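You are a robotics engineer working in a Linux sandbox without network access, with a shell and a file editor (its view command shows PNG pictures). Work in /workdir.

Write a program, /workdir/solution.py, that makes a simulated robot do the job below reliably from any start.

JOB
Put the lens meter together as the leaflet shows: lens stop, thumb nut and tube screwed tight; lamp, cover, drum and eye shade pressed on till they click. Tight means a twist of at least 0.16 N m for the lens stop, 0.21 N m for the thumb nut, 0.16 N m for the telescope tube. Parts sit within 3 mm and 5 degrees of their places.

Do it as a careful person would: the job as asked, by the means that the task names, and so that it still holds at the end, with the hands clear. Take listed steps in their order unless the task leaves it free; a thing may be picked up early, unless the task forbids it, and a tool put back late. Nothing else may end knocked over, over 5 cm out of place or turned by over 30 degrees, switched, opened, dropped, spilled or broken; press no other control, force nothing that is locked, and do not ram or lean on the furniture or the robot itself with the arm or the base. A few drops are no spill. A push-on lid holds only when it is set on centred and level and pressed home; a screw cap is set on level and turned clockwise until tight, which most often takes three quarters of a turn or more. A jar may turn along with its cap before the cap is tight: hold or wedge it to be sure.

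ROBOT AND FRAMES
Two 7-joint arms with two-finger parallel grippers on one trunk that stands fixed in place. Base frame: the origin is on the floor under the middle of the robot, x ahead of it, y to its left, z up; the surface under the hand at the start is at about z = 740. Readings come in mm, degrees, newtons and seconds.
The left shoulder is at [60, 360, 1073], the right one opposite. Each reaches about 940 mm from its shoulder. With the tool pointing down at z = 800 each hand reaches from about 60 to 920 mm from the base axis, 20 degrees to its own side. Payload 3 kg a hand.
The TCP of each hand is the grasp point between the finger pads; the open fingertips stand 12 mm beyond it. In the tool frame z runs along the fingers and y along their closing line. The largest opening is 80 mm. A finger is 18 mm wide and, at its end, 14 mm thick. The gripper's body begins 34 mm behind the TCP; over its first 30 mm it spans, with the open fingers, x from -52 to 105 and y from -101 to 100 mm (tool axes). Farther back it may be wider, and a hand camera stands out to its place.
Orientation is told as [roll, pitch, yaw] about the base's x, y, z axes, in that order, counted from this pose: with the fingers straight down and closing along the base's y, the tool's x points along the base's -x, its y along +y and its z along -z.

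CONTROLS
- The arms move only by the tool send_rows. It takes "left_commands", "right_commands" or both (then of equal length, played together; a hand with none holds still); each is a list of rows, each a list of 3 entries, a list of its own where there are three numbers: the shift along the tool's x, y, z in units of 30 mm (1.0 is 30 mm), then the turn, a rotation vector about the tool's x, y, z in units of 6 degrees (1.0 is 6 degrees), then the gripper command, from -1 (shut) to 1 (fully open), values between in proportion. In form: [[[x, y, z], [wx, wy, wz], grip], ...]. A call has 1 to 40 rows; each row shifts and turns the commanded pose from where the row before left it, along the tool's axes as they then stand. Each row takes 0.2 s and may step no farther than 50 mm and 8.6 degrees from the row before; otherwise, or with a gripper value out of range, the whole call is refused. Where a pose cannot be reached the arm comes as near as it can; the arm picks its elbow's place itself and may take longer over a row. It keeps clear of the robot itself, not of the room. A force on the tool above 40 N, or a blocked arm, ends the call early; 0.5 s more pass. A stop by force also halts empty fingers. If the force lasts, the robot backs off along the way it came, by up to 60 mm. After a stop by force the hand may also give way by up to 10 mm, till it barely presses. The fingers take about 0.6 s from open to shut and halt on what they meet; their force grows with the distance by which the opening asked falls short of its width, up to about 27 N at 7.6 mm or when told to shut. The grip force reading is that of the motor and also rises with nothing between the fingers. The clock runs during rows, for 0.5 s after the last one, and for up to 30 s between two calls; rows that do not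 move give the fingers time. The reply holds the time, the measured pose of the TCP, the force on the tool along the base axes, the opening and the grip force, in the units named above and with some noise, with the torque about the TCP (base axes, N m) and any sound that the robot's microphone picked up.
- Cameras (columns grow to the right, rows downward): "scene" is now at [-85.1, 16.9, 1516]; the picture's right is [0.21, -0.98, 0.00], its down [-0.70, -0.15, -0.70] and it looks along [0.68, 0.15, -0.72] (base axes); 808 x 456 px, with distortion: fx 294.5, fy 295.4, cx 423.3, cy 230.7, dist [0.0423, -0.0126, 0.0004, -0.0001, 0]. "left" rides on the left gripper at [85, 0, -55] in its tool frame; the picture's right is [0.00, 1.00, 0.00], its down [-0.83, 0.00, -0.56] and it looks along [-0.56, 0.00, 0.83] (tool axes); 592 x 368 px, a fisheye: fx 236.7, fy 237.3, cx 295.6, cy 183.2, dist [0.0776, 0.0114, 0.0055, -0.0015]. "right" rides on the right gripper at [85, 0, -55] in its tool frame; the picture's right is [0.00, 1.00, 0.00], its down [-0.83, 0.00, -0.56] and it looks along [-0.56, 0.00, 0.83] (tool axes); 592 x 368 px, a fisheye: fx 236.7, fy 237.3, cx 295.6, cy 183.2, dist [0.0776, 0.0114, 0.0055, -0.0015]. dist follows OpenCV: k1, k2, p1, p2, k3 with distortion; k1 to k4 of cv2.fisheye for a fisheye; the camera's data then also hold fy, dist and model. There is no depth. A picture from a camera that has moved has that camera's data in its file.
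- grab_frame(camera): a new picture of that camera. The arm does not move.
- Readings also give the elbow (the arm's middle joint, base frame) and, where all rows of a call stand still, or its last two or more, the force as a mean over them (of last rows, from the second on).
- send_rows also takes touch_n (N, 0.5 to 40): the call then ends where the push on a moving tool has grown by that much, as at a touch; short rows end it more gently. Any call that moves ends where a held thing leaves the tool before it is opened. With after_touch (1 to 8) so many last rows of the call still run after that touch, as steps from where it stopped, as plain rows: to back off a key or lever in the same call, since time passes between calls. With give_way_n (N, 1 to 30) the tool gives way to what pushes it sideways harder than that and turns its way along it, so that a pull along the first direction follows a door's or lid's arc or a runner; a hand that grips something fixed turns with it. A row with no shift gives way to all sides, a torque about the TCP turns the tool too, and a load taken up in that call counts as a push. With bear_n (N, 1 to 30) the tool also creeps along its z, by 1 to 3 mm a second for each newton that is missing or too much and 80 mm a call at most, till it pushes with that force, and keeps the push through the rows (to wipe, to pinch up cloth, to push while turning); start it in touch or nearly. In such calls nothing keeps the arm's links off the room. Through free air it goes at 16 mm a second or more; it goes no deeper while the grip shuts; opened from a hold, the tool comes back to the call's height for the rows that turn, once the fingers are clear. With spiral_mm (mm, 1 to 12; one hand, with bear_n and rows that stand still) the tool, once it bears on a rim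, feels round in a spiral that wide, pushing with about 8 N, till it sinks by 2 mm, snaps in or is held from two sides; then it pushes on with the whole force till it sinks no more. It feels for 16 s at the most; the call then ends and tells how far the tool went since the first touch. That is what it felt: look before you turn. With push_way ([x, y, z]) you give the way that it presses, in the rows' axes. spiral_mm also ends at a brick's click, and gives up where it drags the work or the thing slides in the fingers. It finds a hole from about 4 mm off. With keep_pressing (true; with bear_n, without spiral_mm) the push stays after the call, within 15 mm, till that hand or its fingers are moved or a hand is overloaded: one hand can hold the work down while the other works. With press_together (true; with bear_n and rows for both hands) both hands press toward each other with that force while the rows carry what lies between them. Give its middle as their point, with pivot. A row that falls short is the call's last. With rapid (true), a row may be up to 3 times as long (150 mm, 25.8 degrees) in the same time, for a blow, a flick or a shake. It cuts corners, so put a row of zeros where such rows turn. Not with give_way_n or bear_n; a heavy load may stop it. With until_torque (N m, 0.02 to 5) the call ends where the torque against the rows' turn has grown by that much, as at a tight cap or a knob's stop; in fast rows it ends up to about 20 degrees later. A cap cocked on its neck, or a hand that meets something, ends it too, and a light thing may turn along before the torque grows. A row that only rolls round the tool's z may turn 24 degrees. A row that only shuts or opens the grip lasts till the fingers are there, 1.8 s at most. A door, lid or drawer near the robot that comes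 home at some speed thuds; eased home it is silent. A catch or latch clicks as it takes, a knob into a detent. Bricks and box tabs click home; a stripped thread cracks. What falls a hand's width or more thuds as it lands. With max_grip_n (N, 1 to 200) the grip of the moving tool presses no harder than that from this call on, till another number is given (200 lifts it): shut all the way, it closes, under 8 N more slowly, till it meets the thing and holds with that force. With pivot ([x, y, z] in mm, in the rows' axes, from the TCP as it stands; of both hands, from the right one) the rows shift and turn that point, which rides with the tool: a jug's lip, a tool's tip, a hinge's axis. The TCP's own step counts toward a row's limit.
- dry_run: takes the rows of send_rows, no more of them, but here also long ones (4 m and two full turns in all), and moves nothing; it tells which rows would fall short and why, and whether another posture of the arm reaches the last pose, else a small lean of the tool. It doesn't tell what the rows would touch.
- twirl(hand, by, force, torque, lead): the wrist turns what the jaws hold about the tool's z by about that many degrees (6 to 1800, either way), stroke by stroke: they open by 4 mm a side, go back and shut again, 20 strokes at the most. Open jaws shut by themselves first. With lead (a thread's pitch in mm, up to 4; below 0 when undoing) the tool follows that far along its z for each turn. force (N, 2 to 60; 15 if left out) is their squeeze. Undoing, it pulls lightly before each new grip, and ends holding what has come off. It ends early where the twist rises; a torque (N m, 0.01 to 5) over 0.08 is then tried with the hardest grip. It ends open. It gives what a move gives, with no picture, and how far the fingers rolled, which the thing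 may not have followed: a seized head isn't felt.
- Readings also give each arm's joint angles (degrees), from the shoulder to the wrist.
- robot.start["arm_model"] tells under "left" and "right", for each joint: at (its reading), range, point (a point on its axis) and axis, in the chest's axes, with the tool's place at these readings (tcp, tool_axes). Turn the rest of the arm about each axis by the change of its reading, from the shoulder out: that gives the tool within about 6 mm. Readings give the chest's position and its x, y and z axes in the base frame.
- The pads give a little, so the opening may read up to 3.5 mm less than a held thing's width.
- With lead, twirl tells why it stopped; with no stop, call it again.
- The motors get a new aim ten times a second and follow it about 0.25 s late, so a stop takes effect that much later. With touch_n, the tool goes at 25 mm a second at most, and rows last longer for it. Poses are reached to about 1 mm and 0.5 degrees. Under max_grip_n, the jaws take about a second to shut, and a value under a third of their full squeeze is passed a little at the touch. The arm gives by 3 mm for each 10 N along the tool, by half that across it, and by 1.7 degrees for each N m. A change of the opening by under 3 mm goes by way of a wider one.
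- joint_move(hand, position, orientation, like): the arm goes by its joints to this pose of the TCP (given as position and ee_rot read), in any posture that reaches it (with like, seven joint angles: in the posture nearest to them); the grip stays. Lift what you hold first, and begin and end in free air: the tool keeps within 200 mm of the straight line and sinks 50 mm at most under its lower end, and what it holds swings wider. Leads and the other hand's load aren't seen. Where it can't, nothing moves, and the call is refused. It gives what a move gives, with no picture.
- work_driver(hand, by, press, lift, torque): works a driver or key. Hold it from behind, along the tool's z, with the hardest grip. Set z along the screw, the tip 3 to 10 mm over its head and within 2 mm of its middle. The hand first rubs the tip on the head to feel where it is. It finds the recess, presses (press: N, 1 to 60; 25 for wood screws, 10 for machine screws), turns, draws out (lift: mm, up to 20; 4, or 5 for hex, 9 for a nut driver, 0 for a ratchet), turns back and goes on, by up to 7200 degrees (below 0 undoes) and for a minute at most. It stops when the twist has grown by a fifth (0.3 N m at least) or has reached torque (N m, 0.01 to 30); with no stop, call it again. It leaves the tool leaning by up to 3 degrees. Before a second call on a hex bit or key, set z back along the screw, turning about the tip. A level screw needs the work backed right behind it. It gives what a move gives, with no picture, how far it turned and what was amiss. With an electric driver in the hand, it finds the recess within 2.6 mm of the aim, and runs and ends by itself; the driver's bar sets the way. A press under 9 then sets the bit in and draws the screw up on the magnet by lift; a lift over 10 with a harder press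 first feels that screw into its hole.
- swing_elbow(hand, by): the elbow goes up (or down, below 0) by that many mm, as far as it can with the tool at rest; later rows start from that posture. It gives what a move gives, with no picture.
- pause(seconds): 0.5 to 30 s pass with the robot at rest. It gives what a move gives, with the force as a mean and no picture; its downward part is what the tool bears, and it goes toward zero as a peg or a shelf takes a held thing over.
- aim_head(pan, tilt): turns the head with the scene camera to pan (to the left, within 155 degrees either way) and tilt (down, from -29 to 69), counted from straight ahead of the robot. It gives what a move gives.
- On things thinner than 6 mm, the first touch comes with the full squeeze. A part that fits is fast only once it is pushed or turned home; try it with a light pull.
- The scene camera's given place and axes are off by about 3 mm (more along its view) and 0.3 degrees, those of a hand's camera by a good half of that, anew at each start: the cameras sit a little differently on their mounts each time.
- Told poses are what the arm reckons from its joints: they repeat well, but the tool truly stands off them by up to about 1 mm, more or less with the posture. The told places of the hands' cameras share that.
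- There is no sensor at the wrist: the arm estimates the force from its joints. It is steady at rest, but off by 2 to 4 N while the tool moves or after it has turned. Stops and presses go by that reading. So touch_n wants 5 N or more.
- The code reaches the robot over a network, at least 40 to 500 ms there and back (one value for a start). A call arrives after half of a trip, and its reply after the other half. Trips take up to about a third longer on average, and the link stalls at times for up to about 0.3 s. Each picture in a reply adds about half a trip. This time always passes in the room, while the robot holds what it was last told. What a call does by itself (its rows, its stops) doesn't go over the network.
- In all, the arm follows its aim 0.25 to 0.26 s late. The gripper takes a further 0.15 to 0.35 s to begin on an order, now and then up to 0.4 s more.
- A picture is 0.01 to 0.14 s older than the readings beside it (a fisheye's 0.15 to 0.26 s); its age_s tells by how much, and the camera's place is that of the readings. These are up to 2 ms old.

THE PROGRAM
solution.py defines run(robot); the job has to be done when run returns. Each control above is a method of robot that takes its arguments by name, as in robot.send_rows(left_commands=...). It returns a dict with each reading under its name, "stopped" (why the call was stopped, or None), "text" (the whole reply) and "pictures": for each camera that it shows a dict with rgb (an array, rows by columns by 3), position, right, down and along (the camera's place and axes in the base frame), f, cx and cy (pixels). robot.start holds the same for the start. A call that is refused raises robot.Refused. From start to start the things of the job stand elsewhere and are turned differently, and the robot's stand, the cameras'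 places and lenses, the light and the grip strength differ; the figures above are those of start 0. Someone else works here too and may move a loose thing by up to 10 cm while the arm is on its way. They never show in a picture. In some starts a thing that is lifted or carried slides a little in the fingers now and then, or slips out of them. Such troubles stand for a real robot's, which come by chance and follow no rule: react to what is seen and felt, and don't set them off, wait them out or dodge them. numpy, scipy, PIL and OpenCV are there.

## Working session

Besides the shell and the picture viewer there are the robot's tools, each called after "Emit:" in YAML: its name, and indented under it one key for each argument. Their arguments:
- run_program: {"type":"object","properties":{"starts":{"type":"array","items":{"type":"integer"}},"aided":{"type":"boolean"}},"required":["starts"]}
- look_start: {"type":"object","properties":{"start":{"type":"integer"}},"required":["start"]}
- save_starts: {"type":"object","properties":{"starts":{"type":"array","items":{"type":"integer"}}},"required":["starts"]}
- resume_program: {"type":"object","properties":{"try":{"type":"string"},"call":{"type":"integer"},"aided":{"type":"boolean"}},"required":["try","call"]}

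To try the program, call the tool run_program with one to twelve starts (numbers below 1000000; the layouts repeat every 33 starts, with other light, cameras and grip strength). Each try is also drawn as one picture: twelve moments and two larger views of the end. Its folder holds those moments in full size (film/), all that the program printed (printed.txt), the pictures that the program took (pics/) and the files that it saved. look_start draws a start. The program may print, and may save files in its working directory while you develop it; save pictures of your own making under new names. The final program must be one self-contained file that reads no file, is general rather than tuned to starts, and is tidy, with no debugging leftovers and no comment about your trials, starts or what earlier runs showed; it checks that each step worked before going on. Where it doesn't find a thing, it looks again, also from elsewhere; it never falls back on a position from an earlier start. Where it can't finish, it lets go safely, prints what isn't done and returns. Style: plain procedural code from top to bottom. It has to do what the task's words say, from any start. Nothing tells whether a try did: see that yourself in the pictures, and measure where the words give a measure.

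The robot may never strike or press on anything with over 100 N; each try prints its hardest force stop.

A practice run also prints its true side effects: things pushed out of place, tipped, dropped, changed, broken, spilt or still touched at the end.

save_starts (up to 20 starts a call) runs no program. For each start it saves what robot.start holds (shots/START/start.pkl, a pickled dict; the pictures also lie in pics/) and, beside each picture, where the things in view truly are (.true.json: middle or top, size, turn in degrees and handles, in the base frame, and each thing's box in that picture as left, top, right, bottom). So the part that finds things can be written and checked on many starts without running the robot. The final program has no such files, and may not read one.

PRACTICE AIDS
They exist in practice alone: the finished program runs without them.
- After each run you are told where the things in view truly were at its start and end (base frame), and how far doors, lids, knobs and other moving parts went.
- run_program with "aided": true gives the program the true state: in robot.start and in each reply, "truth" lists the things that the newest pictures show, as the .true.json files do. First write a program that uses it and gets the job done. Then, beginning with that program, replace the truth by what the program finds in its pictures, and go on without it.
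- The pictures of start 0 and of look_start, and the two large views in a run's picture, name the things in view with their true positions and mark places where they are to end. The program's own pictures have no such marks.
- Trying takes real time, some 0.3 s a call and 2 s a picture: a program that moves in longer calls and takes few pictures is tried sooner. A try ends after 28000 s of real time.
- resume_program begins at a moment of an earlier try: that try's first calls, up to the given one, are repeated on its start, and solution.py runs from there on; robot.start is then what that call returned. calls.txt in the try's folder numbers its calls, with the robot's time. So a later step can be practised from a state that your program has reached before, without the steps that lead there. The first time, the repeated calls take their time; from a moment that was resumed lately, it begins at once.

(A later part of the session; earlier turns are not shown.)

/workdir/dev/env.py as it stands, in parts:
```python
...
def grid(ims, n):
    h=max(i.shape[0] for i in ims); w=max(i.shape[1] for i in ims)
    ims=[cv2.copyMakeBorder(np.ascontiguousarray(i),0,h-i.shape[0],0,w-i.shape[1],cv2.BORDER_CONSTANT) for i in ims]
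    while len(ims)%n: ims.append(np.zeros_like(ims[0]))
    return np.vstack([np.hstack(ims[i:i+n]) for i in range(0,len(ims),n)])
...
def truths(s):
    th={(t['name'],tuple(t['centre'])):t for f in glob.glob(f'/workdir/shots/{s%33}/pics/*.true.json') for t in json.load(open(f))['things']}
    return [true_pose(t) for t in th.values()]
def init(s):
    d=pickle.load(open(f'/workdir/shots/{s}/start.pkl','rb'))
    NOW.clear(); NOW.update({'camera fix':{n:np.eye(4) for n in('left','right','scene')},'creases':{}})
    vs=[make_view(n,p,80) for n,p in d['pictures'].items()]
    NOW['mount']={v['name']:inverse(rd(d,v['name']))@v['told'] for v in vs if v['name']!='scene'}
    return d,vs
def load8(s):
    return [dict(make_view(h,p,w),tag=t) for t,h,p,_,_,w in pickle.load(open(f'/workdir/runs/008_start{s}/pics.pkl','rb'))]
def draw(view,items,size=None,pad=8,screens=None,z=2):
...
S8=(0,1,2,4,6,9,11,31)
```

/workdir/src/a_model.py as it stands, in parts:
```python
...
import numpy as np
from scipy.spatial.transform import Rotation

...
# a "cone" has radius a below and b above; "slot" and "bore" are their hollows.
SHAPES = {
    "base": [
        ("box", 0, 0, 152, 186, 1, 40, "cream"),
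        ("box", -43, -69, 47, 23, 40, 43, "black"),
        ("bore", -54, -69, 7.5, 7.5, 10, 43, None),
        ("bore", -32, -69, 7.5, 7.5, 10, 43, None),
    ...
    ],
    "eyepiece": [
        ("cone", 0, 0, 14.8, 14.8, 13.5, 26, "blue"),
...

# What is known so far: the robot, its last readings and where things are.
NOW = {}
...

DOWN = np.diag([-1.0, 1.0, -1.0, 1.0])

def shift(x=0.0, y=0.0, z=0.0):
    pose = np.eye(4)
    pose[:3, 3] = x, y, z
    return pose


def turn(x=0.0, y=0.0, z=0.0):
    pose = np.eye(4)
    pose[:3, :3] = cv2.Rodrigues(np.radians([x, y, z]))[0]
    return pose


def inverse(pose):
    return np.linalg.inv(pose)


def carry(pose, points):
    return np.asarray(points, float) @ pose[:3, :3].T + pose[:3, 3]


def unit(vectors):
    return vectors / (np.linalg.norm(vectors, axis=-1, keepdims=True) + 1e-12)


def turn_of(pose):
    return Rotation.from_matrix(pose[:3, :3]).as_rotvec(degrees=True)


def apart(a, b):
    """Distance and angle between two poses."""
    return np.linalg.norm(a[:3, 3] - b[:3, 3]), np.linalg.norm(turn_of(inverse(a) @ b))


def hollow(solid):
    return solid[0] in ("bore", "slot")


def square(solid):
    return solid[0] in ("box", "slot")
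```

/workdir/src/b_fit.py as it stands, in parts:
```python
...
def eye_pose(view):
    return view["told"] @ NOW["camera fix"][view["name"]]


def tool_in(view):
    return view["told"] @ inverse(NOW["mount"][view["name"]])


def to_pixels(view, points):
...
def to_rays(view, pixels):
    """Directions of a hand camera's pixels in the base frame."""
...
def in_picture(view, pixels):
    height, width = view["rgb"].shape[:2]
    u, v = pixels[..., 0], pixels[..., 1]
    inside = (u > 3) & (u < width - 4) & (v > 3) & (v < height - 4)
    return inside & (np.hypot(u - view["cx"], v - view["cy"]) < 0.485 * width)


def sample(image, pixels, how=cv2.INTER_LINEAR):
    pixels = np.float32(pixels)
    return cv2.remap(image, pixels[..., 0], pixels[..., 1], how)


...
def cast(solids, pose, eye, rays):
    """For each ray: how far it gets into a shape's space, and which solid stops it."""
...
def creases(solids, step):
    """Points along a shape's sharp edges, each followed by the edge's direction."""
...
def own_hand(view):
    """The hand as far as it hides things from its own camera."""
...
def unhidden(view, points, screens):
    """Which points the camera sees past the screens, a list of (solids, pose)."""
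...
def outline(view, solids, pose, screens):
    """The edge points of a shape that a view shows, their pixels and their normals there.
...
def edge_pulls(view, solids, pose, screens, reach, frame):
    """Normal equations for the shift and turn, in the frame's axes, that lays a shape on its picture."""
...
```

```bash
cd /workdir; sed -i 's/^from scipy.spatial.transform import Rotation/from scipy.spatial import ConvexHull\nfrom scipy.spatial.transform import Rotation/' src/a_model.py
python3 - <<'EOF'
p='/workdir/src/a_model.py'; s=open(p).read()
s=s.replace('''SHAPES = {
''','''SHAPES = {
    "mat": [("box", 0, 0, 300, 680, -0.5, 0, "mat")],
    "finger pads": [("box", 0, side * 44.1, 17.5, 8.2, -6.4, 9.2, "black") for side in (-1, 1)],
''')
s=s.replace('''# What is known''','''ROUND = {"lamp", "battery", "wheel", "drum", "stop", "pin", "tube", "nut", "eyepiece", "shade"}

# What is known''')
open(p,'w').write(s)
EOF
cat > src/c_find.py <<'EOF'
# ---------------------------------------------------------------- colours

# Log brightness against the mat and its spread; red over green and blue over
# yellow; the spread of these two along and across the hue.
PAINTS = {
    "mat": (-0.1, 0.25, -0.09, 0.14, 0.05, 0.035),
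    "cream": (0.25, 0.3, 0.02, -0.09, 0.028, 0.018),
    "white": (0.45, 0.22, 0.0, -0.01, 0.022, 0.02),
    "steel": (-0.1, 0.4, -0.01, 0.03, 0.08, 0.035),
    "black": (-1.2, 0.33, -0.02, 0.05, 0.13, 0.07),
    "brass": (-0.2, 0.5, 0.17, -0.7, 0.24, 0.07),
    "yellow": (0.0, 0.45, 0.14, -0.92, 0.25, 0.07),
    "orange": (-0.2, 0.4, 0.53, -0.84, 0.22, 0.08),
    "red": (-0.4, 0.35, 0.82, -0.42, 0.27, 0.1),
    "purple": (-0.3, 0.35, 0.37, 0.47, 0.17, 0.08),
    "blue": (-0.45, 0.4, -0.36, 0.7, 0.18, 0.09),
    "teal": (-0.4, 0.45, -0.6, 0.35, 0.17, 0.08),
    "green": (-0.5, 0.45, -0.44, -0.04, 0.15, 0.11),
}


def tones(view):
    logs = np.log(cv2.GaussianBlur(view["rgb"], (0, 0), 0.7) + 10)
    return logs @ np.float32([[1 / 3, 1, -0.5], [1 / 3, -1, -0.5], [1 / 3, 0, 1]])


def likeness(view, paint):
    """For each pixel, from 0 to 1, how much it looks like the paint."""
    if paint not in view:
        light, light_spread, red, blue, along, across = PAINTS[paint]
        hue = unit(np.array([red, blue]))
        scale = np.float32([[1 / light_spread, 0, 0], [0, *hue / along], [0, *hue[::-1] * [-1, 1] / across]])
        off = (tones(view) - np.float32(NOW["cast"][view["name"]] + [light, red, blue])) @ scale.T
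        view[paint] = 1 / (1 + ((off ** 2).sum(2) / 5) ** 2)
    return view[paint]


def edge_maps(view):
    """For eight directions of the normal, how much each pixel looks like an edge."""
    if "edges" not in view:
        logs = np.log(cv2.GaussianBlur(view["rgb"], (0, 0), 0.8) + 40)
        east, south = cv2.Sobel(logs, -1, 1, 0) / 8, cv2.Sobel(logs, -1, 0, 1) / 8
        slope = [np.linalg.norm(east * float(np.cos(t)) + south * float(np.sin(t)), axis=2)
                 for t in np.arange(8) * np.pi / 8]
        clear = np.maximum(np.array(slope) - 1.5 * np.roll(slope, 4, 0), 0)
        view["edges"] = np.uint8(255 * np.minimum(1, 1.25 * clear / (clear + 0.03)))
    return view["edges"]


def lattice(xs, ys, z=0.0):
    return np.stack(np.broadcast_arrays(*np.meshgrid(xs, ys, indexing="ij"), z), -1).astype(float)


def learn_cast(views):
    """Take each camera's brightness and colour cast from how it shows the mat."""
    points = carry(NOW["mat"], lattice(np.arange(-140, 141, 10), np.arange(-330, 331, 10))).reshape(-1, 3)
    for name in {view["name"] for view in views}:
        seen = [sample(tones(view), to_pixels(view, points)[None])[0][unhidden(view, points, [own_hand(view)])]
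                for view in views if view["name"] == name]
        seen = np.vstack(seen)
        bluer = seen[seen[:, 2] > np.percentile(seen[:, 2], 75) - 0.07]
        NOW["cast"][name] = np.median(bluer, 0) - [0, *PAINTS["mat"][2:4]]


# ---------------------------------------------------------------- finding things

# Patches by which a thing is first noticed: paint, middle, least and most area.
MARKS = {
    "base": [("black", (-43, -69, 43), 250, 1600)],
    "lamp": [("green", (0, 0, 19), 60, 500)],
    "battery": [("green", (0, 0, 14), 60, 750), ("brass", (0, 0, 41), 70, 520)],
    "wheel": [("white", (0, 0, 8), 500, 3000)],
    "cover": [("blue", (0, 0, 11), 400, 2900)],
    "drum": [("orange", (0, 0, 10), 300, 1600)],
    "stop": [("black", (0, 0, 20), 400, 2200)],
    "table": [("teal", (0, 0, 9), 200, 3500)],
    "pad": [("purple", (0, 0, 14), 150, 1200)],
    "arm": [("yellow", (0, -28, 8), 500, 2700)],
    "pin": [("red", (0, 0, 19), 35, 330)],
    "bridge": [("cream", (0, -22, 16), 1500, 8000), ("black", (0, 0, 25), 15, 110)],
    "tube": [("black", (0, 0, 44), 100, 600), ("brass", (0, 0, 3), 60, 600)],
    "nut": [("brass", (0, 0, 10), 250, 1200), ("yellow", (0, 0, 10), 250, 1200)],
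    "eyepiece": [("blue", (0, 0, 20), 100, 1300)],
    "shade": [("black", (0, 0, 8), 300, 1800)],
}


def find_mat(views):
    """The pose of the blue work mat, or None."""
    points = lattice(np.arange(100, 1200, 5), np.arange(-1000, 1000, 5), TABLE_Z)
    blue = np.zeros(points.shape[:2], np.float32)
    for view in views:
        tone, pixels = tones(view), to_pixels(view, points)
        grey = np.median(tone[tone[..., 0] > np.percentile(tone[..., 0], 45)], 0)
        light, red, bluish = np.moveaxis(sample(tone, pixels) - grey, -1, 0)
        like = (light > -0.8) & (red < -0.03) & (bluish > 0.09) & (bluish < 0.4) & in_picture(view, pixels)
        blue = np.maximum(blue, like)
    best, pose = 0.3, None
    for yaw in range(-44, 45, 2):
        x, y, _ = np.moveaxis(abs(carry(turn(z=-yaw), lattice(*[np.arange(-400, 401, 5)] * 2))), -1, 0)
        inside, around = (x <= 150) & (y <= 340), (x <= 180) & (y <= 370)
        match = cv2.filter2D(blue, -1, np.float32(2.0 * inside - around) / inside.sum())
        if match.max() > best:
            best, pose = match.max(), shift(*points.reshape(-1, 3)[match.argmax()]) @ turn(z=yaw)
    return pose


def corners(kind):
    return creases([solid for solid in SHAPES[kind] if not hollow(solid)], 2.0)[:, :3]


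def middle(kind):
    solids = [solid for solid in SHAPES[kind] if not hollow(solid)]
    weights = [s[3] * s[4] * (s[6] - s[5]) * (1 if square(s) else np.pi) for s in solids]
    return np.average([(s[1], s[2], (s[5] + s[6]) / 2) for s in solids], 0, weights)


def rests(kind):
    """The poses in which a part can lie on a level surface at z = 0, upright first."""
    planes, centre = ConvexHull(corners(kind)).equations, middle(kind)
    downs, poses = [np.array([0, 0, -1.0])], [np.eye(4)]
    for plane in planes[np.argsort(-planes[:, :3] @ centre - planes[:, 3])]:
        foot = centre - (plane[:3] @ centre + plane[3]) * plane[:3]
        down = np.array([np.hypot(*plane[:2]), 0, plane[2]]) if kind in ROUND else plane[:3]
        if (planes[:, :3] @ foot + planes[:, 3]).max() < 0.05 and max(np.dot(downs, down)) < 0.9:
            axis = unit(np.cross(down, [0, 0, -1]) + [0, 1e-6, 0])
            downs.append(down)
            poses.append(shift(z=-plane[3]) @ turn(*axis * np.degrees(np.arccos(np.clip(-down[2], -1, 1)))))
    return poses


def match(view, kind, pose, screens, moves):
    """How well the view shows the thing at the pose shifted by each move, and how much of it is in sight."""
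    solids, screens, eye = SHAPES[kind], [own_hand(view), *screens], eye_pose(view)[:3, 3]
    if kind == "finger pads":
        screens = []
    points, pixels, normals, share = outline(view, solids, pose, screens)
    if share < 0.3 or len(points) < 8:
        return np.zeros(len(moves)), 0.0

    def moved(points):
        at = to_pixels(view, points)
        slopes = np.stack([to_pixels(view, points + axis) - at for axis in np.eye(3)])
        at = np.rint(at + np.tensordot(moves, slopes, 1)).astype(int)
        return at[..., 1].clip(0, view["rgb"].shape[0] - 1), at[..., 0].clip(0, view["rgb"].shape[1] - 1)

    ways = np.rint(np.arctan2(normals[:, 1], normals[:, 0]) * 8 / np.pi).astype(int) % 8
    edges = edge_maps(view)[(ways, *moved(points))].mean(1) / 255
    low, high = pixels.min(0), pixels.max(0)
    step = max(1.0, np.sqrt(np.prod(high - low)) / 20)
    rim = int(np.ceil(2.5 / step)) + 1
    area = lattice(*[np.arange(a - rim * step, b + rim * step, step) for a, b in zip(low, high)])
    rays = to_rays(view, area[..., :2].reshape(-1, 2))
    depth, which = cast(solids, pose, eye, rays)
    surface = eye + rays * np.where(which < 0, np.linalg.norm(points.mean(0) - eye), depth)[:, None]
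    seen = unhidden(view, surface, screens)
    paints = np.array([solid[7] or "" for solid in solids] + [""])[which]
    inside = [likeness(view, paint)[moved(surface[seen & (paints == paint)])] for paint in set(paints[seen]) - {""}]
    shape = np.uint8(which >= 0).reshape(area.shape[:2])
    beyond = cv2.dilate(shape, None, iterations=rim) > cv2.dilate(shape, None, iterations=rim - 1)
    beyond = beyond.ravel() & seen
    if not inside or not beyond.any():
        return np.zeros(len(moves)), 0.0
    spill = likeness(view, MARKS[kind][0][0] if kind in MARKS else "black")[moved(surface[beyond])].mean(1)
    return np.sqrt(edges * np.hstack(inside).mean(1)) * (1 - 0.7 * spill), share


def nearest_views(views, point, screens, count):
    views = [view for view in views if unhidden(view, point[None], [own_hand(view), *screens])[0]]
    return sorted(views, key=lambda view: np.linalg.norm(view["told"][:3, 3] - point))[:count]


def best_match(views, kind, poses, screens, reach):
    """The best score and pose among the poses, each shifted over the table by up to reach."""
    moves = lattice(*[np.linspace(-reach, reach, 11)] * 2).reshape(-1, 3)
    best = 0.0, poses[0]
    for pose in poses:
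        results = [match(view, kind, pose, screens, moves) for view in views]
        scores = sum(score * share for score, share in results) / max(0.8, sum(share for _, share in results))
        if np.max(scores) > best[0]:
            best = scores.max(), shift(*moves[scores.argmax()]) @ pose
    return best


def spun(pose, point, angle):
    """The pose turned about the vertical through a point."""
    return shift(*point) @ turn(z=angle) @ shift(*-np.asarray(point)) @ pose


def on_bench(point):
    x, y, _ = carry(inverse(NOW["mat"]), point)
    return -210 < x < 370 and -620 < y < 560


def noticed(views, kind, rest, screens, within):
    """Places of the patches that could be marks of the thing lying in a rest, with their views and marks."""
    found = []
    for paint, mark, least, most in MARKS[kind]:
        for view in views:
            _, _, sizes, centres = cv2.connectedComponentsWithStats(np.uint8(likeness(view, paint) > 0.5))
            eye, rays = eye_pose(view)[:3, 3], to_rays(view, centres)
            depth = (carry(rest, mark)[2] - eye[2]) / np.minimum(rays[:, 2], -1e-3)
            places, areas = eye + rays * depth[:, None], sizes[:, 4] * (depth / view["f"]) ** 2
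            likely = (areas > least) & (areas < most) & (sizes[:, 4] > 6) & (depth < 520)
            for i in np.flatnonzero(likely & unhidden(view, places, [own_hand(view), *screens])):
                if within(places[i]):
                    found.append((depth[i], places[i], view, mark))
    kept = []
    for _, place, view, mark in sorted(found, key=lambda entry: entry[0]):
        if all(np.linalg.norm(place - other[0]) > 6 or mark != other[2] for other in kept):
            kept.append((place, view, mark))
    return kept


def candidates(views, kind, poses, screens, within=on_bench):
    """Scores and poses of what looks like the thing in one of the resting poses, best first."""
    rough = []
    for rest in poses:
        even = kind in ROUND and abs(rest[2, 2]) > 0.99
        for place, view, mark in noticed(views, kind, rest, screens, within):
            pose = shift(*place - carry(rest, mark)) @ rest
            tries = [spun(pose, place, yaw) for yaw in range(0, 1 if even else 360, 12)]
            rough.append((*best_match([view], kind, tries, screens, 9), mark, even))
    found = []
    for score, pose, mark, even in sorted(rough, key=lambda entry: -entry[0])[:10]:
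        centre = carry(pose, middle(kind))
        if score < 0.3 or any(apart(pose, other)[0] < 5 and apart(pose, other)[1] < 15 for _, other in found):
            continue
        near = nearest_views(views, carry(pose, mark), screens, 3)
        tries = [spun(pose, centre, yaw) for yaw in ([0] if even else range(-8, 9, 2))]
        pose = best_match(near, kind, tries, screens, 7)[1]
        pose = fit(SHAPES[kind], pose, near, [3, 3, 0, 0, 0, 0 if even else 3], (2, 1.5), screens=screens)[0]
        found.append((best_match(near, kind, [pose], screens, 0.5)[0], pose))
    return sorted(found, key=lambda entry: -entry[0])


def calibrate(views):
    """Correct a hand camera's told place by where its pictures show the open fingers."""
    hand = views[0]["name"]
    mount = NOW["mount"][hand]
    NOW["camera fix"][hand] = np.eye(4)
    moves = np.stack(np.meshgrid(*[np.arange(-4.5, 4.6, 0.5)] * 3), -1).reshape(-1, 3)
    scores = sum(match(view, "finger pads", tool_in(view), [], moves @ tool_in(view)[:3, :3].T)[0] for view in views)
    off = moves[scores.argmax()]
    for reach in (2, 1.5, 1.5, 1.5):
        pulls = [edge_pulls(view, SHAPES["finger pads"], tool_in(view) @ shift(*off), [], reach, tool_in(view))
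                 for view in views]
        off = off + np.linalg.solve(sum(p[0] for p in pulls)[:3, :3] + np.eye(3), sum(p[1] for p in pulls)[:3])
    NOW["camera fix"][hand] = inverse(mount) @ shift(*-off) @ mount


EOF
sed -i 's/^DOWN = np.diag/TABLE_Z = 740.0\nDOWN = np.diag/' src/a_model.py
cat > dev/t4.py <<'EOF'
from env import *
O=[];ims=[]
for s in range(33):
    d,vs=init(s); NOW['cast']={}; m=find_mat(vs); print(s,m[:2,3],turn_of(m)[2].round(),end='; ')
    for v in vs:
        if v['name']!='scene':
            calibrate([v]); M=NOW['mount'][v['name']]; p=(M@NOW['camera fix'][v['name']])[:3,3]; O.append(np.r_[p,p-M[:3,3],M[:3,3]])
            if s in(2,9): ims.append(draw(v,[(SHAPES['finger pads'],tool_in(v))],700,screens=[]))
O=np.array(O); print('\n',O.mean(0),O.std(0))
for s in S8:
    init(s); NOW['cast']={}; V=load8(s); NOW['mat']=find_mat(V[:3]); learn_cast(V[1:8])
    for h in ('left','right'):
        r=[]
        for v in V[1:-1]:
            if v['name']==h: calibrate([v]); r.append(NOW['camera fix'][h][:3,3])
        if len(r)>2: print(s,h,len(r),np.std(r,0),end='; ')
cv2.imwrite('/workdir/tmp/a.png',grid(ims,2))
EOF
sed -i "s/    for v in vs:\n        if v/XX/; s/m=find_mat(vs); /m=NOW['mat']=find_mat(vs); learn_cast([v for v in vs if v['name']!='scene']); /" dev/t4.py
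cat > dev/t5.py <<'EOF'
from env import *
N=dict(battery=2,pin=3)
for s in S8:
    init(s); NOW['cast']={}; V=load8(s); t0=time.time(); NOW['mat']=find_mat(V[:3]); V=V[1:8]; learn_cast(V)
    for h in ('left','right'): calibrate([v for v in V if v['name']==h])
    NOW['mat'],f=fit(SHAPES['mat'],NOW['mat'],V,[20,20,0,0,0,3],(8,5,3,2))
    tr=truths(s); c=candidates(V,'base',[shift(z=740)],[]); B=c[0][1]
    o=[f'{s} mat {NOW["mat"][:2,3].round()} {f:.2f} base {c[0][0]:.2f}/{c[1][0] if len(c)>1 else 0:.2f} {np.array(apart(B,tr[0][1] if tr[0][0]=="base" else B)).round(1)}']
    for k in MARKS:
        if k=='base': continue
        c=candidates(V,k,[shift(z=740)],[(SHAPES['base'],B)]); u=[]
        for sc,T in c:
            if all(np.linalg.norm(carry(T,middle(k))-carry(U,middle(k)))>12 for _,U in u): u.append((sc,T))
        n=N.get(k,1); e=[min([apart(T,U)[0] for kk,U in tr if kk==k],default=0) for _,T in u[:n]]
        o.append(f'{k[:3]} {int(100*u[n-1][0]) if len(u)>=n else "MISS"}/{int(100*u[n][0]) if len(u)>n else 0}'+(f' ERR{max(e):.0f}' if e and max(e)>3 else ''))
    print(' '.join(o),round(time.time()-t0),'s')
EOF
cd dev; time python3 t4.py; time python3 t5.py
```

```text
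0 [675. 135.] 0.0; 1 [630.  40.] 0.0; 2 [630.  90.] 0.0; 3 [630. -10.] 0.0; 4 [ 630. -110.] 0.0; 5 [580. -65.] 0.0; 6 [ 575. -365.] 0.0; 7 [580.  45.] 0.0; 8 [630. -15.] 0.0; 9 [730. -10.] 0.0; 10 [680.  85.] 0.0; 11 [480. 240.] 0.0; 12 [630.  90.] 0.0; 13 [625.  85.] 0.0; 14 [ 580. -160.] 0.0; 15 [ 625. -110.] 0.0; 16 [630.  -5.] 0.0; 17 [630. -10.] 0.0; 18 [630.  -5.] 0.0; 19 [630. -15.] 0.0; 20 [630.  40.] 0.0; 21 [ 580. -160.] 0.0; 22 [ 580. -365.] 0.0; 23 [570.  40.] -2.0; 24 [630. -55.] 0.0; 25 [675. -10.] 0.0; 26 [630. -10.] 0.0; 27 [ 575. -155.] 0.0; 28 [580.  45.] 0.0; 29 [580. -65.] 0.0; 30 [580.  35.] 0.0; 31 [580. -55.] 0.0; 32 [575.  35.] 0.0; 
 [ 84.42   0.51 -55.87  -0.65   0.54  -0.68  85.07  -0.03 -55.19] [1.45 1.05 1.75 1.77 1.39 1.81 0.97 0.86 0.46]
0 left 7 [0.03 0.16 0.13]; 0 right 3 [0.04 0.2  0.16]; 1 left 4 [0.06 0.22 0.19]; 1 right 6 [0.05 0.16 0.18]; 2 left 7 [0.02 0.05 0.04]; 2 right 3 [0.01 0.23 0.2 ]; 4 left 3 [0.05 0.2  0.17]; 4 right 7 [0.12 0.22 0.24]; 0 mat [678. 139.] 0.59 base 0.68/0.36 [1.6 0.2] lam 60/42 bat 58/29 whe 84/0 cov 80/29 dru 90/0 sto 72/49 tab 72/0 pad 72/0 arm 76/33 pin 70/0 bri 83/33 tub 58/41 nut 67/54 eye 61/33 sha 76/47 17 s
1 mat [628.  40.] 0.45 base 0.69/0.34 [0.7 0.6] lam 60/45 bat 61/30 whe 75/0 cov 79/33 dru 88/0 sto 78/54 tab 79/0 pad 76/0 arm 75/31 pin 67/0 bri 34/32 ERR203 tub 59/43 nut 75/34 eye 58/32 sha 78/53 16 s
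2 mat [627.  90.] 0.60 base 0.69/0.36 [0.5 0.1] lam 62/42 bat 64/34 whe 76/0 cov 78/0 dru 88/0 sto 79/60 tab 77/0 pad 75/0 arm 72/32 pin 71/0 bri 78/37 tub 58/58 nut 62/38 eye 56/31 sha 78/54 20 s
4 mat [ 628. -112.] 0.54 base 0.69/0.35 [1.3 0.1] lam 63/45 bat 61/35 whe 88/0 cov 77/29 dru 77/0 ERR5 sto 76/49 tab 76/0 pad 75/30 ERR3 arm 77/33 pin 62/0 bri 85/31 tub 61/55 nut 72/30 eye 63/34 ERR3 sha 77/51 19 sTraceback (most recent call last):
  File "/workdir/dev/t4.py", line 11, in <module>
    init(s); NOW['cast']={}; V=load8(s); NOW['mat']=find_mat(V[:3]); learn_cast(V[1:8])
                                                                     ~~~~~~~~~~^^^^^^^^
  File "/workdir/src/c_find.py", line 61, in learn_cast
    bluer = seen[seen[:, 2] > np.percentile(seen[:, 2], 75) - 0.07]
                              ~~~~~~~~~~~~~^^^^^^^^^^^^^^^^
    return _quantile_unchecked(
        a, q, axis, out, overwrite_input, method, keepdims, weights)
    return _ureduce(a,
                    func=_quantile_ureduce_func,
    ...<5 lines>...
                    overwrite_input=overwrite_input,
                    method=method)
    r = func(a, **kwargs)
    result = _quantile(arr,
                       quantiles=q,
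    ...<2 lines>...
                       out=out,
                       weights=wgt)
    slices_having_nans = np.isnan(arr[-1, ...])
                                  ~~~^^^^^^^^^
IndexError: index -1 is out of bounds for axis 0 with size 0

real	0m17.083s
user	0m26.765s
sys	0m0.590s
Traceback (most recent call last):
  File "/workdir/dev/t5.py", line 4, in <module>
    init(s); NOW['cast']={}; V=load8(s); t0=time.time(); NOW['mat']=find_mat(V[:3]); V=V[1:8]; learn_cast(V)
                                                                                               ~~~~~~~~~~^^^
  File "/workdir/src/c_find.py", line 61, in learn_cast
    bluer = seen[seen[:, 2] > np.percentile(seen[:, 2], 75) - 0.07]
                              ~~~~~~~~~~~~~^^^^^^^^^^^^^^^^
IndexError: index -1 is out of bounds for axis 0 with size 0

real	1m11.646s
user	1m14.063s
sys	0m0.217s
```

View /workdir/tmp/a.png

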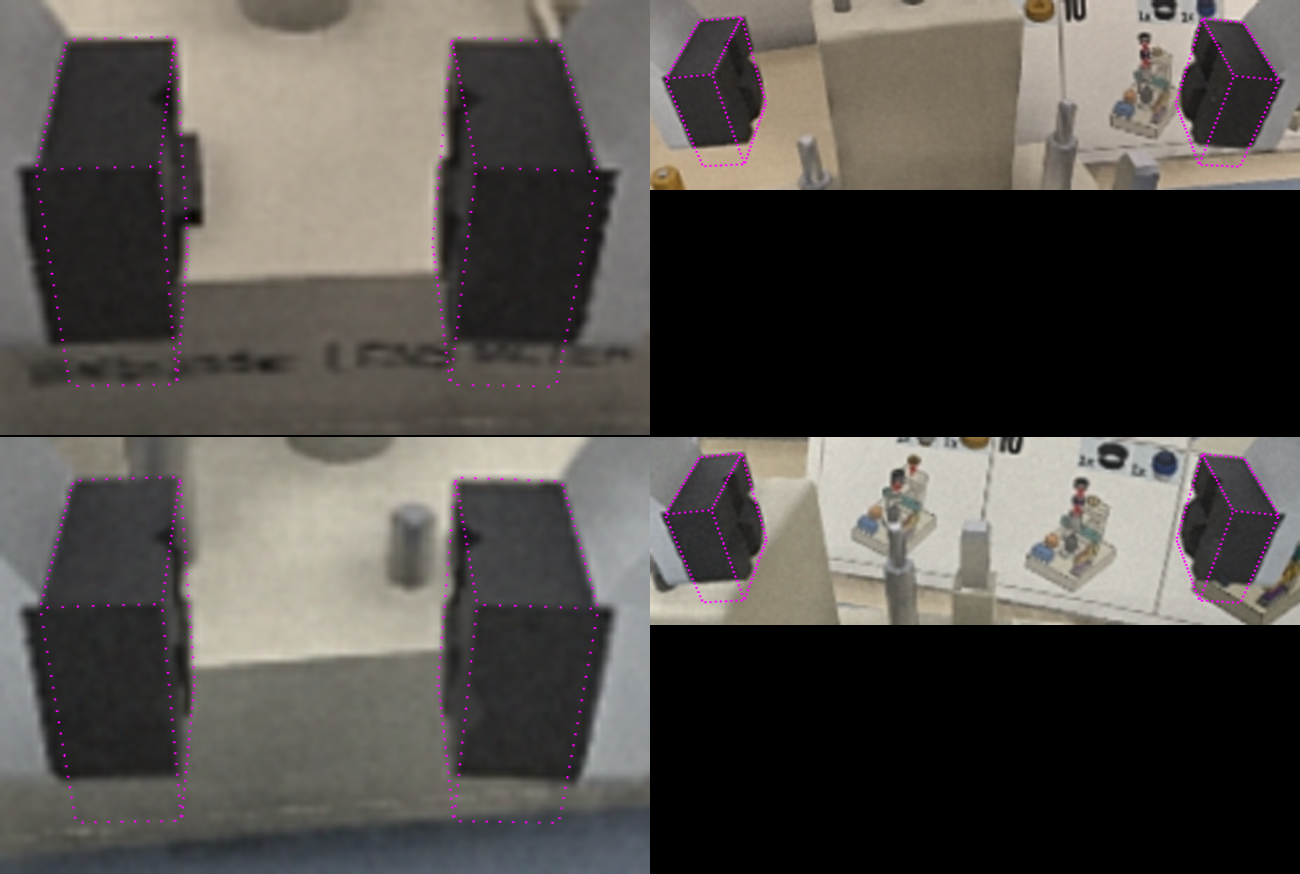

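```bash
cd /workdir && ls -la . src dev && cat src/a_model.py
```

```text
.:
total 48
drwxr-xr-x  9 agent agent 4096 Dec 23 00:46 .
drwxr-xr-x 22 root  root  4096 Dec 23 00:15 ..
drwxr-xr-x  2 agent agent 4096 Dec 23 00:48 dev
drwxr-xr-x  2 agent agent 4096 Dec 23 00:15 pics
drwxr-xr-x 15 agent agent 4096 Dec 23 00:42 runs
drwxr-xr-x 35 agent agent 4096 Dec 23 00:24 shots
-rw-r--r--  1 agent agent 6513 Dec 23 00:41 solution.py
drwxr-xr-x  2 agent agent 4096 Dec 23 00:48 src
drwxr-xr-x  3 agent agent 4096 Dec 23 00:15 start0
drwxr-xr-x  2 agent agent 4096 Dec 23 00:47 tmp

dev:
total 76
drwxr-xr-x 2 agent agent 4096 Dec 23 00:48 .
drwxr-xr-x 9 agent agent 4096 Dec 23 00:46 ..
-rw-r--r-- 1 agent agent 2673 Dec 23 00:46 env.py
-rw-r--r-- 1 agent agent  571 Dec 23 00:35 f2.py
-rw-r--r-- 1 agent agent 2429 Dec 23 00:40 f3.py
-rw-r--r-- 1 agent agent 2075 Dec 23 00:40 f4.py
-rw-r--r-- 1 agent agent 1902 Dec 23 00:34 fitbase.py
-rw-r--r-- 1 agent agent 3348 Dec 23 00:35 fitparts.py
-rw-r--r-- 1 agent agent 6344 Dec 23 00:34 geo.py
-rw-r--r-- 1 agent agent 2313 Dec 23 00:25 lib0.py
-rw-r--r-- 1 agent agent 1459 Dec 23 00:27 mv0.py
-rw-r--r-- 1 agent agent  556 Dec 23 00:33 show.py
-rw-r--r-- 1 agent agent  831 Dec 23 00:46 t1.py
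-rw-r--r-- 1 agent agent 1309 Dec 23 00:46 t2.py
-rw-r--r-- 1 agent agent 3040 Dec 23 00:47 t3.py
-rw-r--r-- 1 agent agent  895 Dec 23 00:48 t4.py
-rw-r--r-- 1 agent agent 1112 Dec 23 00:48 t5.py
-rw-r--r-- 1 agent agent 2741 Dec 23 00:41 x1.py

src:
total 44
drwxr-xr-x 2 agent agent  4096 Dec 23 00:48 .
drwxr-xr-x 9 agent agent  4096 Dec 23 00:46 ..
-rw-r--r-- 1 agent agent  5097 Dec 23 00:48 a_model.py
-rw-r--r-- 1 agent agent 10890 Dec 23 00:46 b_fit.py
-rw-r--r-- 1 agent agent 12721 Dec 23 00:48 c_find.py
"""Put the hand lens meter together as its leaflet shows.

Lengths are in mm and angles in degrees; a pose is a 4 x 4 matrix.
"""
import cv2
import numpy as np
from scipy.spatial import ConvexHull
from scipy.spatial.transform import Rotation

# ---------------------------------------------------------------- shapes

# A solid is (form, x, y, a, b, bottom, top, paint). A "box" is a by b wide and
# a "cone" has radius a below and b above; "slot" and "bore" are their hollows.
SHAPES = {
    "mat": [("box", 0, 0, 300, 680, -0.5, 0, "mat")],
    "finger pads": [("box", 0, side * 44.1, 17.5, 8.2, -6.4, 9.2, "black") for side in (-1, 1)],
    "base": [
        ("box", 0, 0, 152, 186, 1, 40, "cream"),
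        ("box", -43, -69, 47, 23, 40, 43, "black"),
        ("bore", -54, -69, 7.5, 7.5, 10, 43, None),
        ("bore", -32, -69, 7.5, 7.5, 10, 43, None),
        ("box", 0, 71, 66, 38, 40, 124, "cream"),
        ("cone", 0, 71, 4, 4, 124, 166, None),
        ("cone", -24, 71, 3, 3, 124, 136, None),
        ("cone", 24, 71, 3, 3, 124, 136, None),
        ("cone", 0, -7, 11, 11, 40, 65, None),
        ("bore", 0, -7, 6.4, 6.4, 45, 65, "black"),
        ("cone", -42, 30, 5.5, 5.5, 40, 88, None),
        ("cone", 42, 30, 5.5, 5.5, 40, 88, None),
        ("cone", -42, 30, 3, 3, 88, 102, None),
        ("cone", 42, 30, 3, 3, 88, 102, None),
        ("box", 58, 5, 15.6, 15.6, 40, 72, "cream"),
        ("box", 58, 5, 10, 10, 72, 96, None),
        ("cone", -54, -11, 4, 4, 40, 51, None),
        ("box", 58, -42, 25.6, 63.6, 40, 45, "cream"),
        ("slot", 58, -42, 19.2, 57.2, 40, 45, None),
    ],
    "lamp": [("cone", 0, 0, 8, 8, 13, 24, "green"), ("cone", 0, 0, 6, 6, 0, 13, "brass")],
    "battery": [("cone", 0, 0, 7, 7, 0, 31, "green"), ("cone", 0, 0, 7, 7, 31, 48, "brass")],
    "wheel": [("cone", 0, 0, 28, 28, 0, 12, "white"), ("bore", 0, 0, 11.6, 11.6, 0, 12, None)],
    "cover": [("box", 0, 0, 53.2, 29.2, 0, 22.8, "blue")],
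    "drum": [("cone", 0, 0, 16.5, 16.5, 0, 20, "orange")],
    "stop": [
        ("cone", 0, 0, 16.6, 16.6, 0, 29, "black"),
        ("cone", 0, 0, 16.6, 7, 29, 45, "black"),
    ],
    "table": [
        ("box", 0, 0, 112, 14, 0, 18, "teal"),
        ("bore", -42, 0, 3.5, 3.5, 0, 18, None),
        ("bore", 42, 0, 3.5, 3.5, 0, 18, None),
    ],
    "pad": [("box", 0, 0, 18, 56, 0, 14, None), ("box", 0, 0, 15, 53, 14, 14.6, "purple")],
    "arm": [
        ("box", 0, 0, 20, 20, 0, 20, "yellow"),
        ("box", 0, -43, 16, 66, 0, 12, "yellow"),
        ("slot", 0, 0, 10.8, 10.8, 0, 20, None),
        ("bore", 0, -28, 2.4, 2.4, 0, 12, None),
        ("bore", 0, -47, 2.4, 2.4, 0, 12, None),
        ("bore", 0, -66, 2.4, 2.4, 0, 12, None),
    ],
    "pin": [("cone", 0, 0, 5, 5, 11.5, 25.6, "red"), ("cone", 0, 0, 2, 2, 0, 11.5, None)],
    "bridge": [
        ("box", 0, 0, 72, 42, 0, 26, "cream"),
        ("box", 0, -41.5, 32, 41, 0, 10, "cream"),
        ("cone", 0, -78, 20, 20, 0, 10, "cream"),
        ("bore", 0, -78, 13.4, 13.4, 0, 10, None),
        ("bore", 0, 0, 4.7, 4.7, 0, 26, None),
        ("bore", -24, 0, 3.4, 3.4, 0, 26, None),
        ("bore", 24, 0, 3.4, 3.4, 0, 26, None),
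    ],
    "tube": [
        ("cone", 0, 0, 16, 16, 9, 45, "steel"),
        ("cone", 0, 0, 12.5, 12.5, 0, 9, "brass"),
        ("bore", 0, 0, 11, 11, 0, 45, "black"),
    ],
    "nut": [
        ("cone", 0, 0, 15, 15, 5, 15, "brass"),
        ("cone", 0, 0, 8, 8, 0, 5, "brass"),
        ("bore", 0, 0, 4.3, 4.3, 0, 15, None),
    ],
    "eyepiece": [
        ("cone", 0, 0, 14.8, 14.8, 13.5, 26, "blue"),
        ("cone", 0, 0, 10, 10, 0, 13.5, "steel"),
        ("cone", 0, 0, 12, 12, 26, 32, "black"),
        ("bore", 0, 0, 8.3, 8.3, 31.9, 32, None),
    ],
    "shade": [
        ("cone", 0, 0, 15.8, 15.8, 0, 7, "black"),
        ("cone", 0, 0, 15.8, 19, 7, 15, "black"),
        ("bore", 0, 0, 12.5, 17, 7, 15, "black"),
        ("bore", 0, 0, 12.5, 12.5, 0, 7, "black"),
    ],
}

ROUND = {"lamp", "battery", "wheel", "drum", "stop", "pin", "tube", "nut", "eyepiece", "shade"}

# What is known so far: the robot, its last readings and where things are.
NOW = {}

# ---------------------------------------------------------------- poses

TABLE_Z = 740.0
DOWN = np.diag([-1.0, 1.0, -1.0, 1.0])


def shift(x=0.0, y=0.0, z=0.0):
    pose = np.eye(4)
    pose[:3, 3] = x, y, z
    return pose


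def turn(x=0.0, y=0.0, z=0.0):
    pose = np.eye(4)
    pose[:3, :3] = cv2.Rodrigues(np.radians([x, y, z]))[0]
    return pose


def inverse(pose):
    return np.linalg.inv(pose)


def carry(pose, points):
    return np.asarray(points, float) @ pose[:3, :3].T + pose[:3, 3]


def unit(vectors):
    return vectors / (np.linalg.norm(vectors, axis=-1, keepdims=True) + 1e-12)


def turn_of(pose):
    return Rotation.from_matrix(pose[:3, :3]).as_rotvec(degrees=True)


def apart(a, b):
    """Distance and angle between two poses."""
    return np.linalg.norm(a[:3, 3] - b[:3, 3]), np.linalg.norm(turn_of(inverse(a) @ b))


def hollow(solid):
    return solid[0] in ("bore", "slot")


def square(solid):
    return solid[0] in ("box", "slot")
```

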